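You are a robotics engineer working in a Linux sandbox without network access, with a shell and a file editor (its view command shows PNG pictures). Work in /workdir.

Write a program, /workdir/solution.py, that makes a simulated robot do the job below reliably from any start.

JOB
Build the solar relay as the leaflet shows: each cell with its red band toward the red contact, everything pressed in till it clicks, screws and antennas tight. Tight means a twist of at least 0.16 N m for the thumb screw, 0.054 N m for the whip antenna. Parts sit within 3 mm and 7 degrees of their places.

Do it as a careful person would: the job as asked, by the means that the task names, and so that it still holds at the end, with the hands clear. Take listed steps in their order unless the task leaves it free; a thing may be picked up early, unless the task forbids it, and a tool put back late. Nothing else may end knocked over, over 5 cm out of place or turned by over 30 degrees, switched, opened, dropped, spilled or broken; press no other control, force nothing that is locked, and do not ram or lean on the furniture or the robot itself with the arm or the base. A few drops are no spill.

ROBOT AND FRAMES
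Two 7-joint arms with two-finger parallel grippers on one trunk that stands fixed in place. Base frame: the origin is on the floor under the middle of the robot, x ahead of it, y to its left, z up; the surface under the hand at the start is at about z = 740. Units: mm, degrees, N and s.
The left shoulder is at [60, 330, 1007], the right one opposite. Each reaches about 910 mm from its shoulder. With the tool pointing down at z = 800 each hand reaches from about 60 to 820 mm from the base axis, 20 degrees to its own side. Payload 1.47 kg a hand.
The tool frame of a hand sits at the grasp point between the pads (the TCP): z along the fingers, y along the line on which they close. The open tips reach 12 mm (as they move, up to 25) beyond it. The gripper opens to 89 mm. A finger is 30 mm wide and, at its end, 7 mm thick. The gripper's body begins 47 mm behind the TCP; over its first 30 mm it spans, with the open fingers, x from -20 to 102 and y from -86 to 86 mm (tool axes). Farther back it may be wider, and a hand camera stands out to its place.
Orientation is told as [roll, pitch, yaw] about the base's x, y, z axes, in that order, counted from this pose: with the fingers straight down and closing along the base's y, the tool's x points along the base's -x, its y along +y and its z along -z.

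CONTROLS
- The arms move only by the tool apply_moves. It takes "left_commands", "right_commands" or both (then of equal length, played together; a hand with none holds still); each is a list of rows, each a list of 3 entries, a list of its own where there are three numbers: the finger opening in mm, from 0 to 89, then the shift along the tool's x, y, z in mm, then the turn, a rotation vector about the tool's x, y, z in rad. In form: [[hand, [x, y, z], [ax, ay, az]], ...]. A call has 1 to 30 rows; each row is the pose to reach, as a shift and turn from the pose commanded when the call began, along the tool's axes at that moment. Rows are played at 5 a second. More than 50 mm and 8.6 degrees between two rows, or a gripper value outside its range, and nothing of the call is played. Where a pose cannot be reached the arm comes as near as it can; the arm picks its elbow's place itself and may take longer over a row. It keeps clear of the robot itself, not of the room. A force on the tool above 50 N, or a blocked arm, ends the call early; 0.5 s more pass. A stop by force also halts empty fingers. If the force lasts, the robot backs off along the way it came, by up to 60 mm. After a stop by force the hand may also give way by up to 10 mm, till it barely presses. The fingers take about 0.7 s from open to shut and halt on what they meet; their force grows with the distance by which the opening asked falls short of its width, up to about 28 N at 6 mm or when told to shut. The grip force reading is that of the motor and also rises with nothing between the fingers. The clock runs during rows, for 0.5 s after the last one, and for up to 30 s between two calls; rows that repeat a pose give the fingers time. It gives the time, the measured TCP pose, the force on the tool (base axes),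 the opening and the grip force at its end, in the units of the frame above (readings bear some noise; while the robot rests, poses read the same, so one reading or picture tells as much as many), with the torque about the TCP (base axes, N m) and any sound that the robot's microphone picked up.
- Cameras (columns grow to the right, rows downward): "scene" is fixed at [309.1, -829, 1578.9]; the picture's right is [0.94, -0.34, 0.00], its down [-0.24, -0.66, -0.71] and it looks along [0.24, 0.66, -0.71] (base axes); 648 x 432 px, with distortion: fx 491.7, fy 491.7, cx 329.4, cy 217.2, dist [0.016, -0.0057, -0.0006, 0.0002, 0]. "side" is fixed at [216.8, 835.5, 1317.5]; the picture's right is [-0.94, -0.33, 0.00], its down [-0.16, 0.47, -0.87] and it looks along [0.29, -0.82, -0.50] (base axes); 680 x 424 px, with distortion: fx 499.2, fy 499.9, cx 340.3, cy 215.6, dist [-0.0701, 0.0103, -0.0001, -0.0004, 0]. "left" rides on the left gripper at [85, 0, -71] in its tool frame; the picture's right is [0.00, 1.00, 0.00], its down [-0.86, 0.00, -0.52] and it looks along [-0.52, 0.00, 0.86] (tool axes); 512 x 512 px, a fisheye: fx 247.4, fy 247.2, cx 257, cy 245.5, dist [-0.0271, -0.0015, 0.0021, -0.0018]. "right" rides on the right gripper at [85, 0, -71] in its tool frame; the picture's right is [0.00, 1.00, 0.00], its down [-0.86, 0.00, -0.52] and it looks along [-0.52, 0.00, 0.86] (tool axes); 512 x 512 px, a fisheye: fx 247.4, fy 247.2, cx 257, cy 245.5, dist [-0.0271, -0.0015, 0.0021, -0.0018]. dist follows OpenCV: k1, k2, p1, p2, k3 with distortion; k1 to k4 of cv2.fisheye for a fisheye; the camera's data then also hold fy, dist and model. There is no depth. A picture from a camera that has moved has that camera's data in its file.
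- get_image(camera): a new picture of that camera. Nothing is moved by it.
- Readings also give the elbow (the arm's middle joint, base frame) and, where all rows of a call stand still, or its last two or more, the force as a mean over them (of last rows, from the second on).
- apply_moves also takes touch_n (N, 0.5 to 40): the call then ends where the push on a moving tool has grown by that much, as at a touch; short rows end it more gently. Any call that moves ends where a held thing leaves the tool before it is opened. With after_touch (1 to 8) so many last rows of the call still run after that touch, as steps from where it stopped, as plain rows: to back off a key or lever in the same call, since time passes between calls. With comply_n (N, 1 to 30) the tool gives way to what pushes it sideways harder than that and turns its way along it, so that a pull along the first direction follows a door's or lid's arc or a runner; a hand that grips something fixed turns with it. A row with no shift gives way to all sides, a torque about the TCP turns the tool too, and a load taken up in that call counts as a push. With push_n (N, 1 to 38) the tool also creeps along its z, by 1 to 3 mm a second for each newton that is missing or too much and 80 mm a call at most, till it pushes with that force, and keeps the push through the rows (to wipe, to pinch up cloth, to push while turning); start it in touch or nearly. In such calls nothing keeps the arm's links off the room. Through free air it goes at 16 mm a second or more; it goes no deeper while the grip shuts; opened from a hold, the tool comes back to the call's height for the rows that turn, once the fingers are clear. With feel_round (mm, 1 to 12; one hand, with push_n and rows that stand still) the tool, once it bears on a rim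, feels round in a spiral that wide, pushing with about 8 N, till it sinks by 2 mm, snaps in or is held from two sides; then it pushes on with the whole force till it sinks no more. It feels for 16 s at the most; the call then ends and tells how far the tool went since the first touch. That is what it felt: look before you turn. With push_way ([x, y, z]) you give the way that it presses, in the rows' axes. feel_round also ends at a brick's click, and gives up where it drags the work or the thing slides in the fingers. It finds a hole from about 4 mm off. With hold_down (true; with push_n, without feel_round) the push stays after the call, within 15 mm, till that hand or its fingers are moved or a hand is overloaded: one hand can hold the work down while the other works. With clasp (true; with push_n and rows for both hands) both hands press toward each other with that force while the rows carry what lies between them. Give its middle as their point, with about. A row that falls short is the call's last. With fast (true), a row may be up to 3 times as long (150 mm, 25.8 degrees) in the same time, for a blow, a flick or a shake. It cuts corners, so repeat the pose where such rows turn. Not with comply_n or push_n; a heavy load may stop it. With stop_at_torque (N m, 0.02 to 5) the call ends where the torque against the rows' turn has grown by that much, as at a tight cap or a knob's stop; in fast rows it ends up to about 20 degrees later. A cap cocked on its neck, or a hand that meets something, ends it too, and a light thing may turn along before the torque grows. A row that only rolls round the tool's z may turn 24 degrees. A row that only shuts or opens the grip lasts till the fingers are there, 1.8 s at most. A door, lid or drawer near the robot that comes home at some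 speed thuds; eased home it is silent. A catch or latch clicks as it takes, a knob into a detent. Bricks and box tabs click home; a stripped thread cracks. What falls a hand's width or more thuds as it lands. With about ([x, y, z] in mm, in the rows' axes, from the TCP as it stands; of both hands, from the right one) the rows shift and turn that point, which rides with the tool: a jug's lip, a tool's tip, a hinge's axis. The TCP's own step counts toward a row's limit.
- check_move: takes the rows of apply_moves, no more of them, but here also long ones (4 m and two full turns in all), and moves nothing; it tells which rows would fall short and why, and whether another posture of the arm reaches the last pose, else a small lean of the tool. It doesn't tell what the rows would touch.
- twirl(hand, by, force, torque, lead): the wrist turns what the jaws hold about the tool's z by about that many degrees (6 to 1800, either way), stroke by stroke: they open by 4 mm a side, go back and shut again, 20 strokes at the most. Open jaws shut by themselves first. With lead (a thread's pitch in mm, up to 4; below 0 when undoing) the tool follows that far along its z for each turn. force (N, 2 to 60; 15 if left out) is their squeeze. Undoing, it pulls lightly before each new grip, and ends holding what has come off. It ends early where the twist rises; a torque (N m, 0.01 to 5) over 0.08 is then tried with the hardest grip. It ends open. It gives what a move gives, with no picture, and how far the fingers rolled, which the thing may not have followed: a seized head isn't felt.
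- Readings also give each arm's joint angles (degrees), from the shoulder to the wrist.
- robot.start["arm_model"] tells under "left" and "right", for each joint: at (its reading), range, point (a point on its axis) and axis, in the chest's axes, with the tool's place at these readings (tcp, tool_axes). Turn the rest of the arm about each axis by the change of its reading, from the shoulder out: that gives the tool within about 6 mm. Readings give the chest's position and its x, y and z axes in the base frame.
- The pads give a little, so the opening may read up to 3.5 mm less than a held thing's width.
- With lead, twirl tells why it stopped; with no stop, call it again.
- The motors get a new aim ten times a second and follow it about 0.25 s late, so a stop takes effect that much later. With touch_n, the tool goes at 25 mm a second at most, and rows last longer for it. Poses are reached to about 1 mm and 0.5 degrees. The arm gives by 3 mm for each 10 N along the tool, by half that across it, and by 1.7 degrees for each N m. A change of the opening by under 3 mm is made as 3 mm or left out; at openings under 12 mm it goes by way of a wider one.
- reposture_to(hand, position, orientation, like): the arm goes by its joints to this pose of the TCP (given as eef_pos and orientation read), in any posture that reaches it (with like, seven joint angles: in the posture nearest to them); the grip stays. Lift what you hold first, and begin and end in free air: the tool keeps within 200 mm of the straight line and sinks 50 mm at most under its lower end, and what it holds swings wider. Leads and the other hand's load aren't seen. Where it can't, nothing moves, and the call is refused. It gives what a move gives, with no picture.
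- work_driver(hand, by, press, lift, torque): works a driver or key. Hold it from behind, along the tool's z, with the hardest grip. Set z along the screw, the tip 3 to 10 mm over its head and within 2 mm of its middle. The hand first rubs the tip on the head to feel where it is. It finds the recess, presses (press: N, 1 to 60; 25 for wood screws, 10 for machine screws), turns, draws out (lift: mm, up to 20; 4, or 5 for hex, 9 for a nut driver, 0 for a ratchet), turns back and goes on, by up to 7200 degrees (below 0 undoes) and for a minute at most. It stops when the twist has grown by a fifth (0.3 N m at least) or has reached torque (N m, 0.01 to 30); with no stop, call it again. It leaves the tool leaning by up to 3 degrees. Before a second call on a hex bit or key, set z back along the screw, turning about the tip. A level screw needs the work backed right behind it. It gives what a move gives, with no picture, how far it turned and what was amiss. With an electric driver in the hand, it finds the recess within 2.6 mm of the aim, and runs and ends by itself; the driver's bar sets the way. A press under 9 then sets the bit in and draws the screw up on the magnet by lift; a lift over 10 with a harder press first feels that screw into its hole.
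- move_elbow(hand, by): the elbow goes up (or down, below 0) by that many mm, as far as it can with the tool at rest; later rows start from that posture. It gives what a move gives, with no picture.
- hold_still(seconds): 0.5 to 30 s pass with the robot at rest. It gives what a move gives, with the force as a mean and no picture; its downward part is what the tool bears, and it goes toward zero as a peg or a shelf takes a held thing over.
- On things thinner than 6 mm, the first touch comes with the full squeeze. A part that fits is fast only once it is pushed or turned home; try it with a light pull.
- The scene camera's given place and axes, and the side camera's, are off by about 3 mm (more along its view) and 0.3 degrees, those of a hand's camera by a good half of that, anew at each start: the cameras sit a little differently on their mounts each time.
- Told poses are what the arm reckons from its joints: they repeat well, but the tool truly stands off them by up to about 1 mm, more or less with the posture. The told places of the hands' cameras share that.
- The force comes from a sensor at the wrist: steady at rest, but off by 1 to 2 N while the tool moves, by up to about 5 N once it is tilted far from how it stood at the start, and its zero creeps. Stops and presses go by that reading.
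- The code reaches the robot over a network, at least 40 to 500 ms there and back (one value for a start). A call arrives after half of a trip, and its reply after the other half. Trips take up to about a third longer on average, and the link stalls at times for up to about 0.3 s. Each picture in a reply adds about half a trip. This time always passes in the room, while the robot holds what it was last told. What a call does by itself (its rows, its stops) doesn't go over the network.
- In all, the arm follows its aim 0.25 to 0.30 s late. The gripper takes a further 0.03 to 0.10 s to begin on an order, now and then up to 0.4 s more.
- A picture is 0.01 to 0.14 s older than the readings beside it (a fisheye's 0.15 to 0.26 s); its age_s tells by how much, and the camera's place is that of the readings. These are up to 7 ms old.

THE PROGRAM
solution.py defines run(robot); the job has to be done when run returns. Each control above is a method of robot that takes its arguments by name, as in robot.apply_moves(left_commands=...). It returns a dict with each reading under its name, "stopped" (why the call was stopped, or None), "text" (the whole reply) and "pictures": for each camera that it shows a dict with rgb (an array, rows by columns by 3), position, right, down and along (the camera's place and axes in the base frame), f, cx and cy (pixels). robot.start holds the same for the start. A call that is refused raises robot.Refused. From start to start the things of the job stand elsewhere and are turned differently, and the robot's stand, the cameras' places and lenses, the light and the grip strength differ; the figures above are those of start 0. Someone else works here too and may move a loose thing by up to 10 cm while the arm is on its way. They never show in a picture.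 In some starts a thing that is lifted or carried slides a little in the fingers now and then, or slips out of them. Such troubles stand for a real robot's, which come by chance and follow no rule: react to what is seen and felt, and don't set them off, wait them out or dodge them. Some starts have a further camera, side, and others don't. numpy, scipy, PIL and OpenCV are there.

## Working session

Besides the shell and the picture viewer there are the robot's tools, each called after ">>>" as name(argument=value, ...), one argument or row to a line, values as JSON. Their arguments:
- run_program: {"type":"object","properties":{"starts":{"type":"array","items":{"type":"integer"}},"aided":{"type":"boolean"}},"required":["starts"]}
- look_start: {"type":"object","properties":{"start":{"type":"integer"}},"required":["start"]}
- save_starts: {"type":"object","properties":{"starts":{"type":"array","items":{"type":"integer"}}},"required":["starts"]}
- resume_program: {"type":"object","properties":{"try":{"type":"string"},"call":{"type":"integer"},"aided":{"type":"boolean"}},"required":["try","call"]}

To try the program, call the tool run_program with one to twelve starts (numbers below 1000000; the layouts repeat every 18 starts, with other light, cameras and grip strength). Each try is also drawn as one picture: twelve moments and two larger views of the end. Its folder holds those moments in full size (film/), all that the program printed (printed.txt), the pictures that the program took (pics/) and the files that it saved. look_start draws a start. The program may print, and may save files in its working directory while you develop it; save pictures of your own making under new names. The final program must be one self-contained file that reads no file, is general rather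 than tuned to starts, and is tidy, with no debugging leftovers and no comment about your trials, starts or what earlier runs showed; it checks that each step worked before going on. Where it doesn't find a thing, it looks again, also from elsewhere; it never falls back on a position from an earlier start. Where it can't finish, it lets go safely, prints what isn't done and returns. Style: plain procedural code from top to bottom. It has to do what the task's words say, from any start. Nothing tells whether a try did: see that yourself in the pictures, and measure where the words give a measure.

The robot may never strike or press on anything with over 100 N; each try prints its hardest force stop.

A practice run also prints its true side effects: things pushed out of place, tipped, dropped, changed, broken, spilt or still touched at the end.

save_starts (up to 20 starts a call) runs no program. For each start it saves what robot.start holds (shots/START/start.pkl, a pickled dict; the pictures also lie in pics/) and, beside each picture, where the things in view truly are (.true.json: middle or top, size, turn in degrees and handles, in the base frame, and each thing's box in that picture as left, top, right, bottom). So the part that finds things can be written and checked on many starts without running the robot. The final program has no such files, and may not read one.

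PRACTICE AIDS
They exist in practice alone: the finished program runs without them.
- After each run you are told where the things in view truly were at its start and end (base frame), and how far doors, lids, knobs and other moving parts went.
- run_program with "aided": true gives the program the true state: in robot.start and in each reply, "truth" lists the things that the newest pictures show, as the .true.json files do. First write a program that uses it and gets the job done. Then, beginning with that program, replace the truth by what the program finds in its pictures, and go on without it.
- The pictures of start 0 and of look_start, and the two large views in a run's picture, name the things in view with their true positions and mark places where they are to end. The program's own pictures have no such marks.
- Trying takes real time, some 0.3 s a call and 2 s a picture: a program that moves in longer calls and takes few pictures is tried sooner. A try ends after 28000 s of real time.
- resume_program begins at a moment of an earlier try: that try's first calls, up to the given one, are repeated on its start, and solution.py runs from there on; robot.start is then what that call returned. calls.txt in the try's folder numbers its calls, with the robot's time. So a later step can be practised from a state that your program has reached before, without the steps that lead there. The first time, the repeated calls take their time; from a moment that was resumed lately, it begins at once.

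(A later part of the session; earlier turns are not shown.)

```bash
cd /workdir && ls -la . src runs && wc -l src/*.py *.py && cat src/10_core.py src/20_arm.py src/30_shapes.py
```

```text
.:
total 156
drwxr-xr-x  9 agent agent  4096 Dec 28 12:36 .
drwxr-xr-x 22 root  root   4096 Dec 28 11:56 ..
drwxr-xr-x  2 agent agent  4096 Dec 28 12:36 __pycache__
-rw-r--r--  1 agent agent  1957 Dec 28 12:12 ba.py
-rw-r--r--  1 agent agent  1876 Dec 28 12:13 ba2.py
-rw-r--r--  1 agent agent  1238 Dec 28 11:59 base.py
-rwxr-xr-x  1 agent agent   270 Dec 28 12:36 build.sh
-rw-r--r--  1 agent agent  2226 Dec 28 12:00 cam.py
-rw-r--r--  1 agent agent  2452 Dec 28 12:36 dev.py
-rw-r--r--  1 agent agent  5061 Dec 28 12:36 ex.py
-rw-r--r--  1 agent agent  1949 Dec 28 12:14 meas.py
-rw-r--r--  1 agent agent   656 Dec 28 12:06 mont.py
-rw-r--r--  1 agent agent  4010 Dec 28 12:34 off.py
drwxr-xr-x  2 agent agent  4096 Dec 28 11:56 pics
drwxr-xr-x  9 agent agent  4096 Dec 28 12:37 runs
drwxr-xr-x 20 agent agent  4096 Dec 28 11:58 shots
-rw-r--r--  1 agent agent   176 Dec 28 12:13 six0r.npy
-rw-r--r--  1 agent agent 58772 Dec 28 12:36 solution.py
drwxr-xr-x  2 agent agent  4096 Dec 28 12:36 src
drwxr-xr-x  3 agent agent  4096 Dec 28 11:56 start0
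-rw-r--r--  1 agent agent  1115 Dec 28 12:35 t.py
-rw-r--r--  1 agent agent   257 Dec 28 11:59 up.py
drwxr-xr-x  2 agent agent  4096 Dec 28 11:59 v

runs:
total 36
drwxr-xr-x 9 agent agent 4096 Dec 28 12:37 .
drwxr-xr-x 9 agent agent 4096 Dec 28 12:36 ..
drwxr-xr-x 3 agent agent 4096 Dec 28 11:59 002_start1
drwxr-xr-x 4 agent agent 4096 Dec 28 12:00 003_start0
drwxr-xr-x 4 agent agent 4096 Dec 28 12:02 004_start0
drwxr-xr-x 4 agent agent 4096 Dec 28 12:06 005_start0
drwxr-xr-x 4 agent agent 4096 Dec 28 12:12 006_start0
drwxr-xr-x 4 agent agent 4096 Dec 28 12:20 007_start0
drwxr-xr-x 4 agent agent 4096 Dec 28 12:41 008_start0

src:
total 80
drwxr-xr-x 2 agent agent 4096 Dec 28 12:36 .
drwxr-xr-x 9 agent agent 4096 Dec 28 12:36 ..
-rw-r--r-- 1 agent agent 2081 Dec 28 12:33 10_core.py
-rw-r--r-- 1 agent agent 4297 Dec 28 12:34 20_arm.py
-rw-r--r-- 1 agent agent 6242 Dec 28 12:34 30_shapes.py
-rw-r--r-- 1 agent agent 9098 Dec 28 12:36 35_things.py
-rw-r--r-- 1 agent agent 8934 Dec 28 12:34 40_vision.py
-rw-r--r-- 1 agent agent 2973 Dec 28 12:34 50_room.py
-rw-r--r-- 1 agent agent 5925 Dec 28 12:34 55_motion.py
-rw-r--r-- 1 agent agent 2000 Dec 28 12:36 57_look.py
-rw-r--r-- 1 agent agent 9709 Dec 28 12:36 60_plan.py
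    81 src/10_core.py
    82 src/20_arm.py
   126 src/30_shapes.py
   172 src/35_things.py
   172 src/40_vision.py
    71 src/50_room.py
   147 src/55_motion.py
    43 src/57_look.py
   181 src/60_plan.py
    32 ba.py
    34 ba2.py
    32 base.py
    48 cam.py
    37 dev.py
    65 ex.py
    33 meas.py
    13 mont.py
    61 off.py
  1177 solution.py
    15 t.py
     8 up.py
  2630 total
"""Builds the solar relay of the leaflet. Lengths are in mm, angles in degrees, poses are 4x4 matrices."""
import functools
import itertools
import math

import cv2
import numpy as np
from scipy.spatial.transform import Rotation

HANDS = ("right", "left")
TABLE = 740.0
UP = np.array([0.0, 0.0, 1.0])
STATE = {}


# ---------------------------------------------------------------- poses

def shift(x=0.0, y=0.0, z=0.0):
    pose = np.eye(4)
    pose[:3, 3] = x, y, z
    return pose


def turn(axis, degrees):
    """A turn about "x", "y", "z" or a unit vector."""
    vector = np.eye(3)["xyz".index(axis)] if isinstance(axis, str) else np.asarray(axis)
    return twist(np.r_[0, 0, 0, vector * math.radians(degrees)])


def twist(six):
    """The pose given by a shift and a rotation vector (rad)."""
    pose = shift(*six[:3])
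    pose[:3, :3] = cv2.Rodrigues(np.array(six[3:], float))[0]
    return pose


def untwist(pose):
    return np.r_[pose[:3, 3], Rotation.from_matrix(pose[:3, :3]).as_rotvec()]


def inverse(pose):
    back = np.eye(4)
    back[:3, :3] = pose[:3, :3].T
    back[:3, 3] = -pose[:3, :3].T @ pose[:3, 3]
    return back


def carry(pose, points):
    return np.asarray(points, float) @ pose[:3, :3].T + pose[:3, 3]


def unit(vectors):
    return vectors / (np.linalg.norm(vectors, axis=-1, keepdims=True) + 1e-12)


def apart(one, other):
    """Distance and angle between two poses."""
    six = untwist(inverse(one) @ other)
    return np.linalg.norm(six[:3]), math.degrees(np.linalg.norm(six[3:]))


def heading(pose):
    return math.degrees(math.atan2(pose[1, 0], pose[0, 0]))


def lifted(pose, height):
    return shift(z=height) @ pose


def between(start, end, count):
    """Evenly spaced poses along the straight way, the end included."""
    six = untwist(inverse(start) @ end)
    return np.array([start @ twist(six * (k + 1) / count) for k in range(count)])


def lean(poses):
    """How far tool poses lean from straight down."""
    return np.degrees(np.arccos(np.clip(-poses[..., 2, 2], -1, 1)))


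DOWN = np.diag([-1.0, 1.0, -1.0, 1.0])


# ---------------------------------------------------------------- arm model

def chain(hand, joints):
    """Tool poses, joint places and joint axes for rows of joint angles."""
    arm = STATE["arms"][hand]
    angles = np.radians(joints - arm["at"])
    frames = np.broadcast_to(np.eye(3), (len(joints), 3, 3))
    origins = np.zeros((len(joints), 3))
    places, axes = [], []
    for axis, point, angle in zip(arm["axis"], arm["point"], angles.T):
        places.append(frames @ point + origins)
        axes.append(frames @ axis)
        cross = np.cross(np.eye(3), axis)
        frames = frames @ (np.eye(3) + np.sin(angle)[:, None, None] * cross
                           + (1 - np.cos(angle))[:, None, None] * (cross @ cross))
        origins = places[-1] - frames @ point
    poses = np.tile(np.eye(4), (len(joints), 1, 1))
    poses[:, :3, :3] = frames @ arm["tool_axes"].T
    poses[:, :3, 3] = frames @ arm["tcp"] + origins
    return poses, np.stack(places, 1), np.stack(axes, 1)


def solve(hand, poses, swivel=0.0, seeds=None):
    """Elbow-up joint angles for tool poses, with the third joint at swivel; and whether each pose is met."""
    arm = STATE["arms"][hand]
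    poses = np.asarray(poses)
    if seeds is None:
        wrists = poses[:, :3, 3] - 240 * poses[:, :3, 2] - arm["point"][0]
        joints = np.tile([0.0, 30, swivel, 100, 0, 70, 0], (len(poses), 1))
        joints[:, 0] = np.degrees(np.arctan2(wrists[:, 1], wrists[:, 0])) * arm["axis"][0, 2]
        between = np.swapaxes(chain(hand, joints)[0][:, :3, :3], 1, 2) @ poses[:, :3, :3]
        joints[:, 6] = arm["roll"] * np.degrees(np.arctan2(between[:, 1, 0] - between[:, 0, 1],
                                                           between[:, 0, 0] + between[:, 1, 1]))
    else:
        joints = np.array(seeds, float)
    free = [0, 1, 3, 4, 5, 6]
    for _ in range(22):
        now, places, axes = chain(hand, joints)
        off = poses[:, :3, 3] - now[:, :3, 3]
        spin = Rotation.from_matrix(poses[:, :3, :3] @ np.swapaxes(now[:, :3, :3], 1, 2)).as_rotvec()
        miss = np.concatenate([off, 250 * spin], 1)
        if np.abs(miss).max() < 0.2:
            break
        slope = np.concatenate([np.cross(axes, now[:, None, :3, 3] - places), 250 * axes], 2)[:, free]
        step = np.linalg.solve(slope @ np.swapaxes(slope, 1, 2) + 100 * np.eye(6), slope @ miss[..., None])[..., 0]
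        joints[:, free] += np.degrees(step) / np.maximum(1, np.abs(step).max(1, keepdims=True) / 0.5)
        joints[:, 3] = np.maximum(joints[:, 3], 22)
    if seeds is None:
        joints[:, 6] = (joints[:, 6] + 180) % 360 - 180
    inside = ((joints > arm["range"][:, 0] + 7) & (joints < arm["range"][:, 1] - 7)).all(1)
    return joints, inside & (np.linalg.norm(miss, axis=1) < 1.5) & (joints[:, 3] > 28) & (joints[:, 5] > -5)


def postures(hand, poses):
    """For each tool pose the joint angles, and how awkward they are; infinite where it is out of reach."""
    poses = np.asarray(poses)
    joints, costs = np.zeros((len(poses), 7)), np.full(len(poses), np.inf)
    wrists = poses[:, :3, 3] - 260 * poses[:, :3, 2] - STATE["arms"][hand]["point"][0]
    left = (np.linalg.norm(wrists, axis=1) < 745) & (np.linalg.norm(wrists[:, :2], axis=1) > 170)
    for swivel in (0, 35, -35):
        if left.any():
            joints[left], met = solve(hand, poses[left], swivel)
            costs[left] = np.where(met, abs(swivel) / 35, np.inf)
            left &= np.isinf(costs) & (np.abs(joints[:, 6]) > 150)
    for spare in (joints[:, 3] - 28, joints[:, 5] + 5, 168 - np.abs(joints[:, 6]), 168 - np.abs(joints[:, 4])):
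        costs += 2 * np.maximum(1 - spare / 22, 0) ** 2
    return joints, costs


def read_arms(start):
    chest = np.array(start["chest position"], float)
    axes = np.array(start["chest axes"], float)
    STATE["arms"] = {}
    for hand in HANDS:
        told = {key: np.array(value, float) for key, value in start["arm_model"][hand].items()}
        arm = dict(at=told["at"], range=told["range"], axis=unit(told["axis"] @ axes),
                   point=told["point"] @ axes + chest, tcp=told["tcp"] @ axes + chest,
                   tool_axes=told["tool_axes"] @ axes)
        arm["roll"] = np.sign(arm["axis"][6] @ arm["tool_axes"][2])
        STATE["arms"][hand] = arm


# ---------------------------------------------------------------- shapes

COLOURS = dict(
    wood=(196, 166, 124), mat=(172, 156, 118), paper=(205, 198, 182), black=(44, 43, 43), slate=(84, 85, 90),
    grey=(132, 134, 135), steel=(170, 165, 155), white=(215, 210, 198), cream=(205, 195, 168),
    brass=(170, 125, 48), yellow=(190, 165, 35), orange=(200, 108, 42), red=(165, 42, 38), purple=(92, 45, 122),
    blue=(42, 75, 128), navy=(45, 52, 98), teal=(52, 140, 128), green=(42, 100, 42), board=(35, 105, 58),
    pink=(185, 145, 135))
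NAMES = list(COLOURS)
SIGHTS = unit(np.array([(math.cos(2.39996 * k) * math.sqrt(1 - z * z), math.sin(2.39996 * k) * math.sqrt(1 - z * z), z)
                        for k, z in enumerate(np.linspace(-0.99, 0.99, 120))]))


def prism(outline, low, high, colour, taper=1.0, flat=False, place=np.eye(4)):
    """A convex solid between two heights. A flat one is only print on a face."""
    outline = np.array(outline, float)
    middle = outline.mean(0)
    count = len(outline)
    foot = carry(place, np.c_[outline, np.full(count, low)])
    top = carry(place, np.c_[middle + (outline - middle) * taper, np.full(count, high)])
    sides = unit(np.cross(np.roll(foot, -1, 0) - foot, top - foot))
    normals = np.r_[sides, [-place[:3, 2], place[:3, 2]]]
    offsets = (normals * np.r_[foot, foot[:1], top[:1]]).sum(1)
    return dict(foot=foot, top=top, normals=normals, offsets=offsets, colour=NAMES.index(colour), flat=flat)


def box(xs, ys, zs, colour, **more):
    return prism([(xs[0], ys[0]), (xs[1], ys[0]), (xs[1], ys[1]), (xs[0], ys[1])], *zs, colour, **more)


def block(x, y, length, width, zs, colour, **more):
    return box((x - length / 2, x + length / 2), (y - width / 2, y + width / 2), zs, colour, **more)


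def rod(x, y, diameter, zs, colour, **more):
    angles = np.arange(20) * math.pi / 10
    return prism(np.c_[x + diameter * 0.504 * np.cos(angles), y + diameter * 0.504 * np.sin(angles)], *zs, colour, **more)


def label(x, y, length, width, z, colour):
    return block(x, y, length, width, (z - 0.1, z + 0.1), colour, flat=True)


def hole(x, y, diameter, z, colour="black"):
    return rod(x, y, diameter, (z - 0.1, z + 0.1), colour, flat=True)


def shape(solids):
    """Solids stacked for casting rays and measuring distances."""
    corners = np.concatenate([np.r_[solid["foot"], solid["top"]] for solid in solids])
    middle = (corners.min(0) + corners.max(0)) / 2
    return dict(solids=solids, corners=corners, middle=middle, radius=np.linalg.norm(corners - middle, axis=1).max(),
                normals=np.concatenate([solid["normals"] for solid in solids]),
                offsets=np.concatenate([solid["offsets"] for solid in solids]),
                starts=np.cumsum([0] + [len(solid["offsets"]) for solid in solids[:-1]]),
                colours=np.array([solid["colour"] for solid in solids]))


def cast(model, origins, ways):
    """For rays in the model's frame: the distance to the first solid and that solid's index."""
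    along = (ways @ model["normals"].T).astype(np.float32)
    along[along == 0] = 1e-9
    steps = (model["offsets"] - origins @ model["normals"].T).astype(np.float32) / along
    enter = np.maximum.reduceat(np.where(along < 0, steps, -np.inf), model["starts"], axis=1)
    leave = np.minimum.reduceat(np.where(along > 0, steps, np.inf), model["starts"], axis=1)
    enter[(enter > leave) | (leave < 0)] = np.inf
    return enter.min(1), enter.argmin(1)


def distance(model, points):
    """About how far points in the model's frame lie outside it; below 0 inside."""
    heights = points @ model["normals"].T - model["offsets"]
    return np.maximum.reduceat(heights, model["starts"], axis=1).min(1)


def spread(start, end, pitch):
    count = max(1, round(np.linalg.norm(end - start) / pitch))
    return start + (end - start) * ((np.arange(count) + 0.5) / count)[:, None]


def edges_of(solids, pitch):
    """Points on the solids' edges: place, direction, the normals of both faces, the solid's index."""
    rows = []
    for index, solid in enumerate(solids):
        foot, top, normals = solid["foot"], solid["top"], solid["normals"]
        for k in range(len(foot)):
            lines = [(top[k - 1], top[k], k - 1, -1)]
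            if not solid["flat"]:
                lines += [(foot[k - 1], foot[k], k - 1, -2), (foot[k], top[k], k - 1, k)]
            for start, end, one, other in lines:
                for point in spread(start, end, pitch):
                    rows.append(np.r_[point, unit(end - start), normals[one % len(foot)], normals[other], index])
    return np.array(rows)


def skin_of(model, count):
    """Evenly strewn points on the outer surface: place, colour, and the area that each shows along every sight."""
    faces = []
    for solid in model["solids"]:
        foot, top = solid["foot"], solid["top"]
        for k in range(len(foot)):
            faces += [(foot[k - 1], foot[k], top[k]), (foot[k - 1], top[k], top[k - 1]),
                      (top.mean(0), top[k - 1], top[k]), (foot.mean(0), foot[k], foot[k - 1])]
    faces = np.array(faces)
    normals = np.cross(faces[:, 1] - faces[:, 0], faces[:, 2] - faces[:, 0]) / 2
    areas = np.cumsum(np.linalg.norm(normals, axis=1))
    picks = np.searchsorted(areas, (np.arange(count) + 0.5) / count * areas[-1])
    root, share = np.sqrt(np.arange(count) * 0.7548777 % 1), np.arange(count) * 0.5698403 % 1
    points = (np.c_[1 - root, root * (1 - share), root * share][:, :, None] * faces[picks]).sum(1)
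    normals = unit(normals[picks])
    depth, first = cast(model, points + 0.5 * normals, -normals)
    outer = depth > 0.45
    points, normals, first = points[outer], normals[outer], first[outer]
    shown = [np.maximum(normals @ sight, 0) * np.isinf(cast(model, points + 0.3 * normals, np.tile(sight, (len(points), 1)))[0])
             for sight in SIGHTS]
    return dict(points=points, colours=model["colours"][first], shown=np.array(shown) * areas[-1] / count)


def model_of(solids, pitch=2.5, count=700):
    model = shape(solids)
    model["pieces"] = [shape([solid]) for solid in solids if not solid["flat"]]
    model["edges"] = edges_of(solids, pitch)
    model["skin"] = skin_of(model, count)
    return model
```

```bash
cd /workdir && cat src/35_things.py src/40_vision.py
```

```text
# ---------------------------------------------------------------- the things' measures

SOCKETS = dict(radio=(22, 26), position=(66, 26), charger=(22, -26), sensor=(66, -26))
PLUGS = dict(radio=(21, 15, 9), position=(17, 11, 11), charger=(23, 16, 6), sensor=(15, 8, 8))
CANS = dict(radio=(16, 17, 18.6), position=(17, 17, 18.6), charger=(16, 16, 19.6), sensor=(14, 18, 19.6))
CELL_BAYS = (-68, -30)
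KEEPER_POSTS = ((-49, 22), (-49, -22))
RINGS = ((-11, 44), (-11, -44))
FUSE_SLOT = (-49, -48)
EARS = ((-103, -20), (103, -20))
JACKS = ((-74, 40), (74, 40))
VENT = (0, 45)
RACK_PEGS = (-46, -88)


def wedge(x, y, measures, margin, zs, colour, **more):
    """A module's keyed plug, or with a margin its socket."""
    wide, narrow, deep = (measure / 2 + margin for measure in measures)
    return prism([(x - narrow, y - deep), (x + narrow, y - deep), (x + wide, y + deep), (x - wide, y + deep)],
                 *zs, colour, **more)


def module(kind, colour, can_colour):
    length, width, top = CANS[kind]
    return [wedge(0, 0, PLUGS[kind], 0, (0, 8), "black"), block(0, 0, 28, 32, (8, 9.6), colour),
            block(0, 1.5, length, width, (9.6, top), can_colour)]


def case_solids():
    solids = [block(0, 0, 184, 114, (0, 4), "slate"), box((2, 86), (-48, 48), (6.5, 8.5), "board")]
    for side in (-1, 1):
        solids += [block(0, side * 58.5, 190, 3, (0, 19.5), "slate"), block(side * 93.5, 0, 3, 114, (0, 19.5), "slate"),
                   label(0, side * 58.5, 190, 3, 19.5, "pink"), label(side * 93.5, 0, 3, 114, 19.5, "pink")]
        solids += [rod(end * 88.5, side * 53.5, 5.6, (4, 25), "slate") for end in (-1, 1)]
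    for x, y in EARS:
        solids += [rod(x, y, 18, (0, 20), "grey"), hole(x, y, 5.3, 20)]
    for x, y in RINGS:
        solids += [rod(x, y, 22.3, (4, 15.6), "white"), hole(x, y, 16.7, 15.6, "slate")]
    for x in CELL_BAYS:
        solids += [label(x, 11, 14, 14, 4, "red"), label(x, -11, 14, 14, 4, "black"), label(x, -7.5, 10, 5, 4.1, "white"),
                   block(x, 36, 18, 6, (4, 26), "red"), block(x, -36, 18, 6, (4, 26), "black")]
        solids += [block(x, y, 24, 8, (4, 12), "black") for y in (-22, 22)]
    for x, y in KEEPER_POSTS:
        solids += [block(x, y, 10, 10, (4, 27), "black"), block(x, y, 5.2, 5.2, (27, 36), "black")]
    for name, (x, y) in SOCKETS.items():
        solids += [wedge(x, y, PLUGS[name], 2, (8.5, 15.7), "black")]
    return solids + [block(*FUSE_SLOT, 22.4, 9, (4, 18.3), "black")]


def lid_solids():
    solids = [block(0, 0, 190, 120, (0, 30), "grey"), block(0, 0, 24, 18, (30, 50), "grey"),
              rod(*VENT, 16, (30, 36.5), "grey"), hole(*VENT, 10.5, 36.5, "grey")]
    for x, y in EARS:
        solids += [rod(x, y, 17, (0, 30), "grey"), hole(x, y, 6, 30)]
    for x, y in JACKS:
        solids += [rod(x, y, 10, (30, 32), "brass"), rod(x, y, 6, (32, 38), "brass")]
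    return solids


def tray_solids():
    nests = [block(-50, y, 14, 22, (6, 13), "slate") for y in (-70, -22, 26, 74)]
    nests += [block(x, y, 14, 22, (6, 20), "slate") for x in (-4, 44) for y in (23, 70)]
    nests += [rod(44, y, 22, (6, 14), "slate") for y in (-26, -73)] + [block(-2, -49, 8, 22, (6, 13), "slate")]
    return [block(0, 0, 136, 184, (0, 5.5), "slate")] + nests


def leaflet_solids():
    slope = turn("y", -61)
    return [box((0, 297), (-210, 210), (-3, 0), "paper", place=shift(z=4) @ slope)]


def all_solids():
    return dict(
        case=case_solids(), lid=lid_solids(), tray=tray_solids(),
        radio=module("radio", "blue", "steel"), position=module("position", "purple", "steel"),
        charger=module("charger", "red", "black"), sensor=module("sensor", "yellow", "steel"),
        cell=[rod(0, 0, 18, (-32.5, -19.5), "teal"), rod(0, 0, 18, (-19.5, -12.5), "black"),
              rod(0, 0, 18, (-12.5, 12.5), "teal"), rod(0, 0, 18, (12.5, 19.5), "red"), rod(0, 0, 18, (19.5, 32.5), "teal"),
              hole(0, 0, 13, 32.5, "steel"), hole(0, 0, 13, -32.5, "steel")],
        fuse=[block(0, 0, 16, 3, (0, 7.5), "steel"), block(0, 0, 19, 6, (7.5, 20), "orange")],
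        capsule=[rod(0, 0, 16, (0, 4.3), "cream"), rod(0, 0, 16, (4.3, 6.8), "navy"), rod(0, 0, 16, (6.8, 23.2), "cream"),
                 rod(0, 0, 16, (23.2, 25.7), "navy"), rod(0, 0, 16, (25.7, 30), "cream")],
        keeper=[block(0, 0, 62, 13, (0, 12), "white")],
        screw=[rod(0, 0, 5, (0, 40), "steel"), rod(0, 0, 23, (40, 52), "black")],
        vent=[rod(0, 0, 8.5, (0, 6), "green"), rod(0, 0, 18, (6, 16), "green"), rod(0, 0, 18, (16, 18), "green", taper=0.83)],
        panel=[block(0, 0, 30, 24, (0, 11), "black"), block(0, 0, 112, 56, (11, 17), "slate"),
               label(0, 0, 106, 50, 17, "navy")],
        leaflet=leaflet_solids(), bin=[block(0, 0, 160, 140, (0, 100), "green")],
        antenna=[rod(0, 0, 14, (0, 7), "brass"), rod(0, 0, 13, (7, 30), "black"), rod(0, 0, 10.2, (30, 94), "black", taper=0.88)],
        rack=[block(0, 0, 50, 206, (0, 5.5), "slate"), rod(0, 88, 11.5, (5.5, 46), "slate"),
              rod(0, 40, 11.5, (5.5, 46), "slate"), rod(0, -4, 15, (5.5, 13), "slate")],
    )


def all_seats():
    """The leaflet's steps in their order: each part's kind and its pose in the case."""
    seats = [(kind, shift(x, y, 8.5)) for kind, (x, y) in SOCKETS.items()]
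    seats += [("fuse", shift(*FUSE_SLOT, 10.8))] + [("cell", shift(x, 0, 21) @ turn("x", -90)) for x in CELL_BAYS]
    seats += [("capsule", shift(x, y, 4)) for x, y in RINGS] + [("keeper", shift(x, y, 30)) for x, y in KEEPER_POSTS]
    seats += [("lid", shift(z=20))] + [("screw", shift(x, y, 10)) for x, y in EARS]
    seats += [("panel", shift(z=59)), ("vent", shift(*VENT, 50.5))]
    return seats + [("antenna", shift(x, y, 52)) for x, y in JACKS]


@functools.cache
def rests(kind):
    """The ways in which a thing can lie on a level top, with its middle over the origin."""
    tilts = dict(cell=[("x", 90)], fuse=[("x", 90)], screw=[("x", 90), ("x", 180)], capsule=[("x", 0), ("x", 90)],
                 keeper=[("x", 0), ("x", 90), ("x", 180)], vent=[("x", 0), ("x", 90), ("x", 180)],
                 antenna=[("x", 0), ("x", 91)], panel=[("x", 0), ("x", 180)]).get(kind, [("x", 0)])
    if kind in SOCKETS:
        tilts += [("x", 35), ("x", -35), ("x", 180), ("x", 132), ("x", -124), ("y", 121), ("y", -121)]
    part, poses = STATE["models"][kind], []
    for tilt in tilts:
        pose = turn(*tilt) @ shift(*-part["middle"])
        poses.append(lifted(pose, -carry(pose, part["corners"])[:, 2].min()))
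    return poses


def tips(opening):
    """How far the fingertips stand beyond the TCP."""
    return math.sqrt(55 ** 2 - (opening / 2 - 9) ** 2) - 30.3


def finger_solids(opening):
    """The ends of both fingers in the tool frame: pad, plate and rib."""
    end, inner = tips(opening), opening / 2 + 0.2
    bends = np.radians([0, 30, 60, 90])
    solids = []
    for side in (np.eye(4), turn("z", 180)):
        for radius, ys in ((3.1, (-inner - 1.9, -inner)), (4.5, (-inner - 6.6, -inner - 1.9))):
            corner = np.c_[11.5 + radius * np.cos(bends), end - 4.5 + radius * np.sin(bends)]
            half = np.r_[[(11.5 + radius, end - 34)], corner]
            solids.append(prism(np.r_[half, half[::-1] * [-1, 1]], *ys, "black", place=side @ turn("x", 90)))
        solids.append(box((-8, 8), (inner + 6.6, inner + 13.6), (end - 34, end - 12), "black", place=side))
    return solids


def hand_boxes(opening):
    """The gripper behind its fingers' ends, without the camera."""
    end, inner = tips(opening), opening / 2
    outer = 59 + 0.32 * opening
    boxes = [((-27, 30), (-53, 53), (-80, -44)), ((-38, 38), (-54, 54), (-230, -80)), ((-59, -38), (-22, 22), (-120, -80))]
    for side in (-1, 1):
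        boxes += [((-16, 16), sorted((side * inner, side * (inner + 21))), (end - 70, end - 32)),
                  ((-10, 10), sorted((side * (inner + 20), side * outer)), (end - 95, end - 45))]
    return boxes


def hand_shape(opening, fingers=True):
    return shape([box(*sides, "black") for sides in hand_boxes(opening)] + (finger_solids(opening) if fingers else []))


def box_points(sides, pitch):
    """A grid of points on the faces of a box."""
    lines = [np.linspace(low, high, math.ceil((high - low) / pitch) + 1) for low, high in sides]
    points = np.stack(np.meshgrid(*lines), -1).reshape(-1, 3)
    return points[(points[:, :, None] == np.array(sides)).any((1, 2))]


@functools.cache
def hand_points(opening):
    """Points on the fingers' ends, and on the rest of the hand with its camera."""
    end, inner = tips(opening), opening / 2
    finger = np.r_[box_points(((-15, 15), (inner + 0.5, inner + 7), (end - 7, end)), 3.8),
                   box_points(((-15, 15), (inner + 0.5, inner + 7), (end - 32, end - 12)), 7),
                   box_points(((-8, 8), (inner + 7, inner + 13.5), (end - 32, end - 12)), 7)]
    camera = [((73, 112), (-16, 16), (-100, -62)), ((30, 95), (-12, 12), (-150, -100))]
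    body = np.concatenate([box_points(sides, 22) for sides in hand_boxes(opening) + camera])
    return np.r_[finger, finger * [1, -1, 1]], body


# ---------------------------------------------------------------- pictures

MOUNT = shift(85, 0, -71) @ turn("y", -31.1) @ turn("z", 90)


def colour_tables():
    """For each colour, how well each of 32^3 pixel values fits it in some light."""
    cube = (np.indices((32, 32, 32)).reshape(3, -1).T * 8 + 4).astype(np.float32)
    tables = []
    for name, colour in COLOURS.items():
        dim, bright, sheen = LIGHT.get(name, (0.55, 1.2, 45))
        best = np.full(len(cube), np.inf, np.float32)
        for light in np.linspace(dim, bright, 12):
            for white in np.linspace(0, sheen, 4):
                off = cube - np.minimum(np.array(colour) * light + white, 252).astype(np.float32)
                level = off.mean(1, keepdims=True)
                best = np.minimum(best, ((off - level) ** 2).sum(1) / 9 ** 2 + level[:, 0] ** 2 / 9 ** 2)
        tables.append(np.exp(-best / 2))
    return np.array(tables)


LIGHT = dict(wood=(0.6, 1.15, 0), mat=(0.55, 1.2, 0), black=(0.3, 1.35, 0), slate=(0.6, 1.35, 0), grey=(0.7, 1.3, 0),
             steel=(0.6, 1.4, 0), white=(0.7, 1.2, 0), cream=(0.7, 1.2, 0), paper=(0.8, 1.2, 0), brass=(0.5, 1.4, 10))


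def bins(rgb):
    levels = np.clip(rgb, 0, 255).astype(np.int32) >> 3
    return levels[..., 0] * 1024 + levels[..., 1] * 32 + levels[..., 2]


def pixels(view, points):
    """Where points in the camera's frame show in its fisheye picture."""
    x, y, z = points[..., 0], points[..., 1], points[..., 2]
    off = np.sqrt(x * x + y * y) + 1e-9
    angle = np.arctan2(off, z)
    square = angle * angle
    k = view["dist"]
    scale = angle * (1 + square * (k[0] + square * (k[1] + square * (k[2] + square * k[3])))) / off
    return np.stack([view["cx"] + view["f"] * x * scale, view["cy"] + view["fy"] * y * scale], -1)


def rays(view, places):
    """The directions in the camera's frame that pixels look along."""
    x, y = (places[..., 0] - view["cx"]) / view["f"], (places[..., 1] - view["cy"]) / view["fy"]
    bent = np.hypot(x, y) + 1e-9
    angle, k = bent, view["dist"]
    for _ in range(5):
        square = angle * angle
        angle = bent / (1 + square * (k[0] + square * (k[1] + square * (k[2] + square * k[3]))))
    return np.stack([x / bent * np.sin(angle), y / bent * np.sin(angle), np.cos(angle)], -1)


def sample(image, places):
    flat = places.reshape(len(places), -1, 2).astype(np.float32)
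    values = cv2.remap(image, flat[..., 0], flat[..., 1], cv2.INTER_LINEAR, borderMode=cv2.BORDER_REPLICATE)
    return values.reshape(places.shape[:-1] + image.shape[2:])


def framed(view, places):
    return np.hypot(places[..., 0] - 255.5, places[..., 1] - 255.5) < 246


def covered(view, points, screens):
    """Which points (camera frame) lie behind the screens, a list of (model, pose in the base frame)."""
    hidden = np.zeros(len(points), bool)
    ranges = np.linalg.norm(points, axis=1)
    for model, pose in screens:
        local = inverse(pose) @ view["camera"]
        ways = (points / ranges[:, None]) @ local[:3, :3].T
        middle = model["middle"] - local[:3, 3]
        near = ~hidden & (middle @ middle - np.maximum(ways @ middle, 0) ** 2 < model["radius"] ** 2)
        if near.any():
            hidden[near] = cast(model, local[:3, 3], ways[near])[0] < ranges[near] - 1.0
    return hidden


def outline(view, model, pose, screens):
    """The model's edge points that show: model points, pixels, normals there, and the colours on both sides."""
    edges = model["edges"]
    seen = inverse(view["camera"]) @ pose
    eye = inverse(seen)[:3, 3]
    sights = unit(eye - edges[:, :3])
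    one, other = (edges[:, 6:9] * sights).sum(1), (edges[:, 9:12] * sights).sum(1)
    sharp = (edges[:, 6:9] * edges[:, 9:12]).sum(1) < 0.7
    keep = (one * other < 0) | (sharp & (np.minimum(one, other) > 0))
    keep &= np.abs((edges[:, 3:6] * sights).sum(1)) < 0.93
    edges = edges[keep & framed(view, pixels(view, carry(seen, edges[:, :3])))]
    points = carry(seen, edges[:, :3])
    edges = edges[~covered(view, points + 0.6 * unit(points), [(model, pose)])
                  & ~covered(view, points, screens + [view["hand"]])]
    points = carry(seen, edges[:, :3])
    places = pixels(view, points)
    normals = unit(pixels(view, carry(seen, edges[:, :3] + 0.1 * edges[:, 3:6])) - places)[:, ::-1] * [1, -1]
    sides, keep = [], np.ones(len(edges), bool)
    for sign in (-1, 1):
        beside = rays(view, places + sign * 1.3 * normals)
        depth, first = cast(model, eye, beside @ seen[:3, :3])
        sides.append(np.where(np.isinf(depth), -1, model["colours"][first]))
        beside = rays(view, places + sign * 2.5 * normals)
        keep &= ~covered(view, beside * np.linalg.norm(points, axis=1, keepdims=True), [view["hand"]])
    keep &= (sides[0] >= 0) | (sides[1] >= 0)
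    return dict(points=edges[keep, :3], places=places[keep], normals=normals[keep], before=sides[0][keep],
                after=sides[1][keep], solid=edges[keep, 12].astype(int))


def match_edges(view, model, pose, reach, screens):
    """Looks across each edge point, up to reach pixels, for the step in colour that the model expects."""
    found = outline(view, model, pose, screens)
    found["view"] = view
    count = len(found["points"])
    if count == 0:
        return dict(found, targets=np.zeros((0, 2)), weights=np.zeros(0), offsets=np.zeros(0), worth=np.zeros(0))
    steps = np.arange(-reach - 1.5, reach + 1.6, 0.5)
    lines = found["places"][:, None] + steps[:, None] * found["normals"][:, None]
    along = found["normals"][:, None, ::-1] * [1, -1]
    profile = sum(sample(view["image"], lines + side * along) for side in (-1, 0, 1)) / 3
    slope = np.linalg.norm(profile[:, 2:] - profile[:, :-2], axis=2) / (0.5 + profile[:, 1:-1].mean(2) / 240)
    kinds = bins(profile)
    before, after = found["before"][:, None], found["after"][:, None]
    fit_before = np.where(before >= 0, STATE["tables"][before, kinds[:, :-6]], 1 - 0.5 * STATE["tables"][after, kinds[:, :-6]])
    fit_after = np.where(after >= 0, STATE["tables"][after, kinds[:, 6:]], 1 - 0.5 * STATE["tables"][before, kinds[:, 6:]])
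    here, left, right = slope[:, 2:-2], slope[:, 1:-3], slope[:, 3:-1]
    scores = (here >= left) * (here >= right) * np.maximum(here - 5, 0) / (here + 15) * (0.2 + 0.8 * fit_before) * (0.2 + 0.8 * fit_after)
    best = np.arange(count), (scores / (1 + (steps[3:-3] / reach) ** 2)).argmax(1)
    bend = np.maximum(2 * here[best] - left[best] - right[best], 1e-3)
    found["offsets"] = steps[3:-3][best[1]] + np.clip(0.25 * (right[best] - left[best]) / bend, -0.25, 0.25)
    found["targets"] = found["places"] + found["offsets"][:, None] * found["normals"]
    found["worth"] = np.where(found["before"] == found["after"], 0.3, 1.0)
    found["weights"] = scores[best] * found["worth"]
    return found


def misses(found, seen):
    """Pixel distances of the matched edges when the model stands at seen in the camera's frame."""
    return ((pixels(found["view"], carry(seen, found["points"])) - found["targets"]) * found["normals"]).sum(1)


def adjust(residuals, weights, start, leeway, width):
    """Robust least squares; leeway says how far each value may be from 0."""
    values = np.array(start, float)
    for _ in range(4):
        now = residuals(values)
        slopes = np.array([(residuals(values + step) - now) / 1e-3 for step in np.diag(leeway) * 1e-3]).T
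        trust = weights / (1 + (now / width) ** 2) ** 2
        values -= leeway * np.linalg.solve(slopes.T @ (trust[:, None] * slopes) + np.eye(len(values)),
                                           slopes.T @ (trust * now) + values / leeway)
    return values


def fit(sights, pose, leeway, reaches=(6, 4, 2.5, 1.5), screens=(), axes=np.eye(4)):
    """Moves a model till its edges lie on the pictures' edges. Sights are pairs of a view and the model in it;
    leeway is in mm and degrees along and about the axes. Gives the pose and the share of edges borne out."""
    pivot = shift(*carry(pose, sights[0][1]["middle"]))
    pivot[:3, :3] = axes[:3, :3]
    local = inverse(pivot) @ pose
    leeway = np.r_[leeway[:3], np.radians(leeway[3:])]
    values = np.zeros(6)
    frames = [inverse(view["camera"]) @ pivot for view, _ in sights]

    def residuals(six):
        moved = twist(six) @ local
        return np.concatenate([misses(found, frame @ moved) for found, frame in zip(founds, frames)])

    for reach in reaches:
        founds = [match_edges(view, shown, pivot @ twist(values) @ local, reach, list(screens)) for view, shown in sights]
        weights = np.concatenate([found["weights"] for found in founds])
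        values = adjust(residuals, weights, values, leeway, 0.6 * reach)
    worth = np.concatenate([found["worth"] for found in founds])
    support = (np.minimum(weights / 0.4, worth) * np.exp(-residuals(values) ** 2 / 1.2)).sum() / (worth.sum() + 5)
    return pivot @ twist(values) @ local, support
```

```bash
cd /workdir && cat src/50_room.py src/55_motion.py src/57_look.py
```

```text
# ---------------------------------------------------------------- room for the hands

MAP_CORNER = np.array([0, -1150])
MAP_SIZE = np.array([1200, 2000])


def model(thing):
    return STATE["models"][thing["kind"]]


def middle(thing):
    return carry(thing["pose"], model(thing)["middle"])


def standing(*without):
    """The things whose places are known, but for those in a hand and the given ones."""
    return [thing for thing in STATE["things"].values()
            if thing["pose"] is not None and thing["hand"] is None and not any(thing is other for other in without)]


def relief(things):
    """Height maps of these things on the table: as they are, and grown sideways by 4 and by 14 mm."""
    heights = np.full(MAP_SIZE, TABLE, np.float32)
    for thing in things:
        back = inverse(thing["pose"])
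        for piece in model(thing)["pieces"]:
            corners = carry(thing["pose"], piece["corners"])[:, :2] - MAP_CORNER
            low = np.clip(corners.min(0).astype(int) - 1, 0, MAP_SIZE - 1)
            high = np.clip(corners.max(0).astype(int) + 3, 1, MAP_SIZE)
            cells = np.indices(high - low).reshape(2, -1).T + low + MAP_CORNER
            origins = carry(back, np.c_[cells, np.full(len(cells), 2000.0)])
            tops = 2000 - cast(piece, origins, -back[None, :3, 2])[0].reshape(high - low)
            patch = heights[low[0]:high[0], low[1]:high[1]]
            np.maximum(patch, tops, out=patch)
    near = cv2.dilate(heights, cv2.getStructuringElement(cv2.MORPH_ELLIPSE, (9, 9)))
    return heights, near, cv2.dilate(near, np.ones((19, 19), np.uint8))


def above(heights, points):
    """How far the lowest of each row of points stays above a height map."""
    cells = np.clip((points[..., :2] - MAP_CORNER + 0.5).astype(int), 0, MAP_SIZE - 1)
    return (points[..., 2] - heights[cells[..., 0], cells[..., 1]]).min(-1)


def headroom(heights, poses, points):
    poses = np.asarray(poses, np.float32).reshape(-1, 4, 4)
    return above(heights, points.astype(np.float32) @ np.swapaxes(poses[:, :3, :3], 1, 2) + poses[:, None, :3, 3])


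def arm_room(maps, hand, joints):
    """How far the wrist and forearm stay above everything."""
    places = chain(hand, joints)[1]
    spine = np.stack([places[:, 4] + share * (places[:, 3] - places[:, 4]) for share in (0, 0.2, 0.4, 0.7)], 1)
    around = np.array([(50, 0, -20), (-50, 0, -20), (0, 50, -20), (0, -50, -20), (0, 0, -58)])
    return above(maps[2], (spine[:, :, None] + around).reshape(len(joints), -1, 3))


def held(hand):
    return next((thing for thing in STATE["things"].values() if thing["hand"] == hand), None)


def travel_points(hand):
    """Points on the hand as it is now, and on what it holds."""
    fingers, body = hand_points(round(opening(hand)))
    points = [fingers[::3], body]
    thing = held(hand)
    if thing is not None:
        points.append(carry(thing["hold"], model(thing)["skin"]["points"][::3]))
    return np.concatenate(points)


# ---------------------------------------------------------------- moving

class Trouble(Exception):
    """A step went wrong in a way that a new look and a new try may mend."""


def order(control, **arguments):
    """Calls a control and keeps its readings."""
    try:
        reply = getattr(STATE["robot"], control)(**arguments)
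    except STATE["robot"].Refused as refusal:
        raise Trouble(f"{control} was refused: {refusal}") from refusal
    STATE["now"] = {**STATE["now"], **reply}
    return reply


def tool(hand):
    pose = shift(*STATE["now"][hand + "_eef_pos"])
    pose[:3, :3] = Rotation.from_euler("xyz", STATE["now"][hand + "_orientation"], degrees=True).as_matrix()
    return pose @ DOWN


def opening(hand):
    return float(np.clip(STATE["now"][hand + "_opening"], 0, 89))


def force(hand):
    return np.array(STATE["now"][hand + "_force"])


def rows_to(hand, goals, step, rest=0):
    """Rows along straight lines from the tool's measured pose through the goals."""
    poses = [tool(hand)]
    for goal in goals:
        length, angle = apart(poses[-1], goal)
        poses += list(between(poses[-1], goal, max(1, math.ceil(length / step), math.ceil(angle / 8))))
    sixes = [untwist(inverse(poses[0]) @ pose) for pose in poses[1:] + poses[-1:] * rest]
    return [[STATE["grip"][hand], six[:3].tolist(), six[3:].tolist()] for six in sixes]


def move(hand, *goals, step=35, rest=0, **options):
    while len(rows_to(hand, goals, step, rest)) > 30 and step < 45:
        step *= 1.1
    reply = order("apply_moves", **{hand + "_commands": rows_to(hand, goals, step, rest)}, **options)
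    check_load(hand)
    return reply


def check_load(hand):
    """Notices a part that has left the fingers."""
    thing = held(hand)
    if thing is not None and opening(hand) < 0.45 * thing["width"]:
        thing.update(hand=None, pose=None, last=tool(hand) @ thing["hold"])
        raise Trouble(f"the {thing['name']} slipped out of the fingers")


def glide(hand, *goals, step=35):
    """A move through free air."""
    reply = move(hand, *goals, step=step)
    if reply["stopped"]:
        raise Trouble("a move was stopped: " + reply["stopped"])


def settle(hand, goal, within=0.3):
    for _ in range(3):
        length, angle = apart(tool(hand), goal)
        if length < within and angle < 0.3:
            return
        glide(hand, goal, step=15)
    if apart(tool(hand), goal)[0] > 2:
        raise Trouble("the arm falls short of its goal")


def set_grip(hand, width):
    STATE["grip"][hand] = float(width)
    order("apply_moves", **{hand + "_commands": [[float(width), [0, 0, 0], [0, 0, 0]]]})


def swing(hand, pose, joints):
    angles = Rotation.from_matrix((pose @ DOWN)[:3, :3]).as_euler("xyz", degrees=True)
    reply = order("reposture_to", hand=hand, position=pose[:3, 3].tolist(), orientation=angles.tolist(),
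                  like=joints.tolist())
    check_load(hand)
    if reply["stopped"]:
        raise Trouble("a swing was stopped: " + reply["stopped"])


def ways_out(hand, pose, maps, points):
    """Poses above and nearer to the shoulder that a straight move reaches: pose, joint angles, detour."""
    inward = (STATE["arms"][hand]["point"][0] - pose[:3, 3]) * [1, 1, 0]
    spare = max(np.linalg.norm(inward) - 380, 0)
    steps = [(0, 0), (20, 0), (45, 0), (75, 0), (110, 0), (45, 40), (80, 70), (130, 60), (130, 170), (190, 260)]
    poses = [shift(*(rise * UP + min(pull, spare) * unit(inward))) @ pose for rise, pull in steps]
    joints, costs = postures(hand, poses)
    least = min(headroom(maps[1], pose, points)[0] - 1, 8)
    return [(end, angles, rise + pull / 2) for end, angles, cost, (rise, pull) in zip(poses, joints, costs, steps)
            if np.isfinite(cost) and headroom(maps[1], between(pose, end, 20), points).min() > least]


def swing_is_clear(hand, start, end, maps, points):
    joints = np.linspace(start, end, 40)
    poses = chain(hand, joints)[0]
    places = poses[:, :3, 3]
    bulge = np.linalg.norm(places - np.linspace(places[0], places[-1], 40), axis=1).max()
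    return (bulge < 170 and places[:, 2].min() > min(places[0, 2], places[-1, 2]) - 40
            and headroom(maps[2], poses, points).min() > 18 and arm_room(maps, hand, joints).min() > 15)


def travel(hand, goal):
    """Takes the tool to a pose in free air, passing over everything no higher than is needed."""
    for other in HANDS:
        if other != hand and not STATE["aside"][other]:
            park(other)
    STATE["aside"][hand] = False
    go_over(hand, goal)


def go_over(hand, goal):
    maps, points = relief(standing()), travel_points(hand)
    here, now = tool(hand), np.array(STATE["now"][hand + "_joint angles"])
    ends = ways_out(hand, goal, maps, points)
    if not ends:
        raise Trouble("a pose is out of reach")
    least = min(headroom(maps[1], [here, goal], points).min() - 1, 10)
    if (np.abs(ends[0][1] - now).max() < 25 and apart(here, goal)[0] < 160
            and headroom(maps[1], between(here, goal, 25), points).min() > least):
        return glide(hand, goal)
    starts = ways_out(hand, here, maps, points)
    followed = solve(hand, [start for start, _, _ in starts], seeds=[now] * len(starts))[0] if starts else []
    starts = [(start, angles, detour) for (start, _, detour), angles in zip(starts, followed)] + [(here, now, 1)]
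    for start, end in sorted(itertools.product(starts, ends), key=lambda pair: pair[0][2] + pair[1][2]):
        if swing_is_clear(hand, start[1], end[1], maps, points):
            if start[2] > 1:
                glide(hand, start[0])
            swing(hand, *end[:2])
            if end[2] > 0:
                glide(hand, goal, step=25)
            return
    raise Trouble("there is no clear way")


def park(hand):
    side = 1 if hand == "left" else -1
    go_over(hand, shift(330, side * 540, 1000) @ turn("z", 180 + side * 20) @ DOWN)
    STATE["aside"][hand] = True


# ---------------------------------------------------------------- looking

def view_from(hand, picture):
    view = {key: picture[key] for key in ("f", "fy", "cx", "cy", "dist")}
    view.update(side=hand, tool=tool(hand), opening=opening(hand), camera=tool(hand) @ STATE["mounts"][hand],
                hand=(hand_shape(opening(hand)), tool(hand)), image=picture["rgb"].astype(np.float32))
    balance(view)
    return view


def balance(view):
    """Takes the camera's colour cast out of a picture and brings the table in it to the usual brightness."""
    view["image"] *= STATE["casts"][view["side"]]
    some = view["image"][10:350:4, 30:480:4].reshape(-1, 3) + 1
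    red, green, blue = some.T
    table = green[(np.abs(red / green - 1.14) < 0.09) & (np.abs(blue / green - 0.77) < 0.07) & (green > 60)]
    if len(table) > 200:
        view["image"] *= 160 / np.percentile(table, 60)


def look(hand):
    return view_from(hand, order("get_image", camera=hand)["pictures"][hand])


def calibrate(hand, views):
    """Finds how the camera sits on its mount from where the fingers show."""
    fingers = {width: model_of(finger_solids(width), 1.5, 10) for width in {round(view["opening"], 1) for view in views}}
    sights = [(dict(view, camera=MOUNT, hand=(hand_shape(view["opening"], fingers=False), np.eye(4))),
               fingers[round(view["opening"], 1)]) for view in views]
    pose, support = fit(sights, np.eye(4), [3, 3, 3, 0.3, 0.3, 0.3], (12, 8, 5, 3, 2, 1.5))
    STATE["mounts"][hand] = inverse(pose) @ MOUNT
    for view in views:
        view["camera"] = view["tool"] @ STATE["mounts"][hand]
    return support


def screens(*without):
    """What may hide a thing: all others, held ones included."""
    things = [(model(thing), thing["pose"]) for thing in standing(*without)]
    return things + [(model(held(hand)), tool(hand) @ held(hand)["hold"]) for hand in HANDS
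                     if held(hand) is not None and not any(held(hand) is other for other in without)]
```

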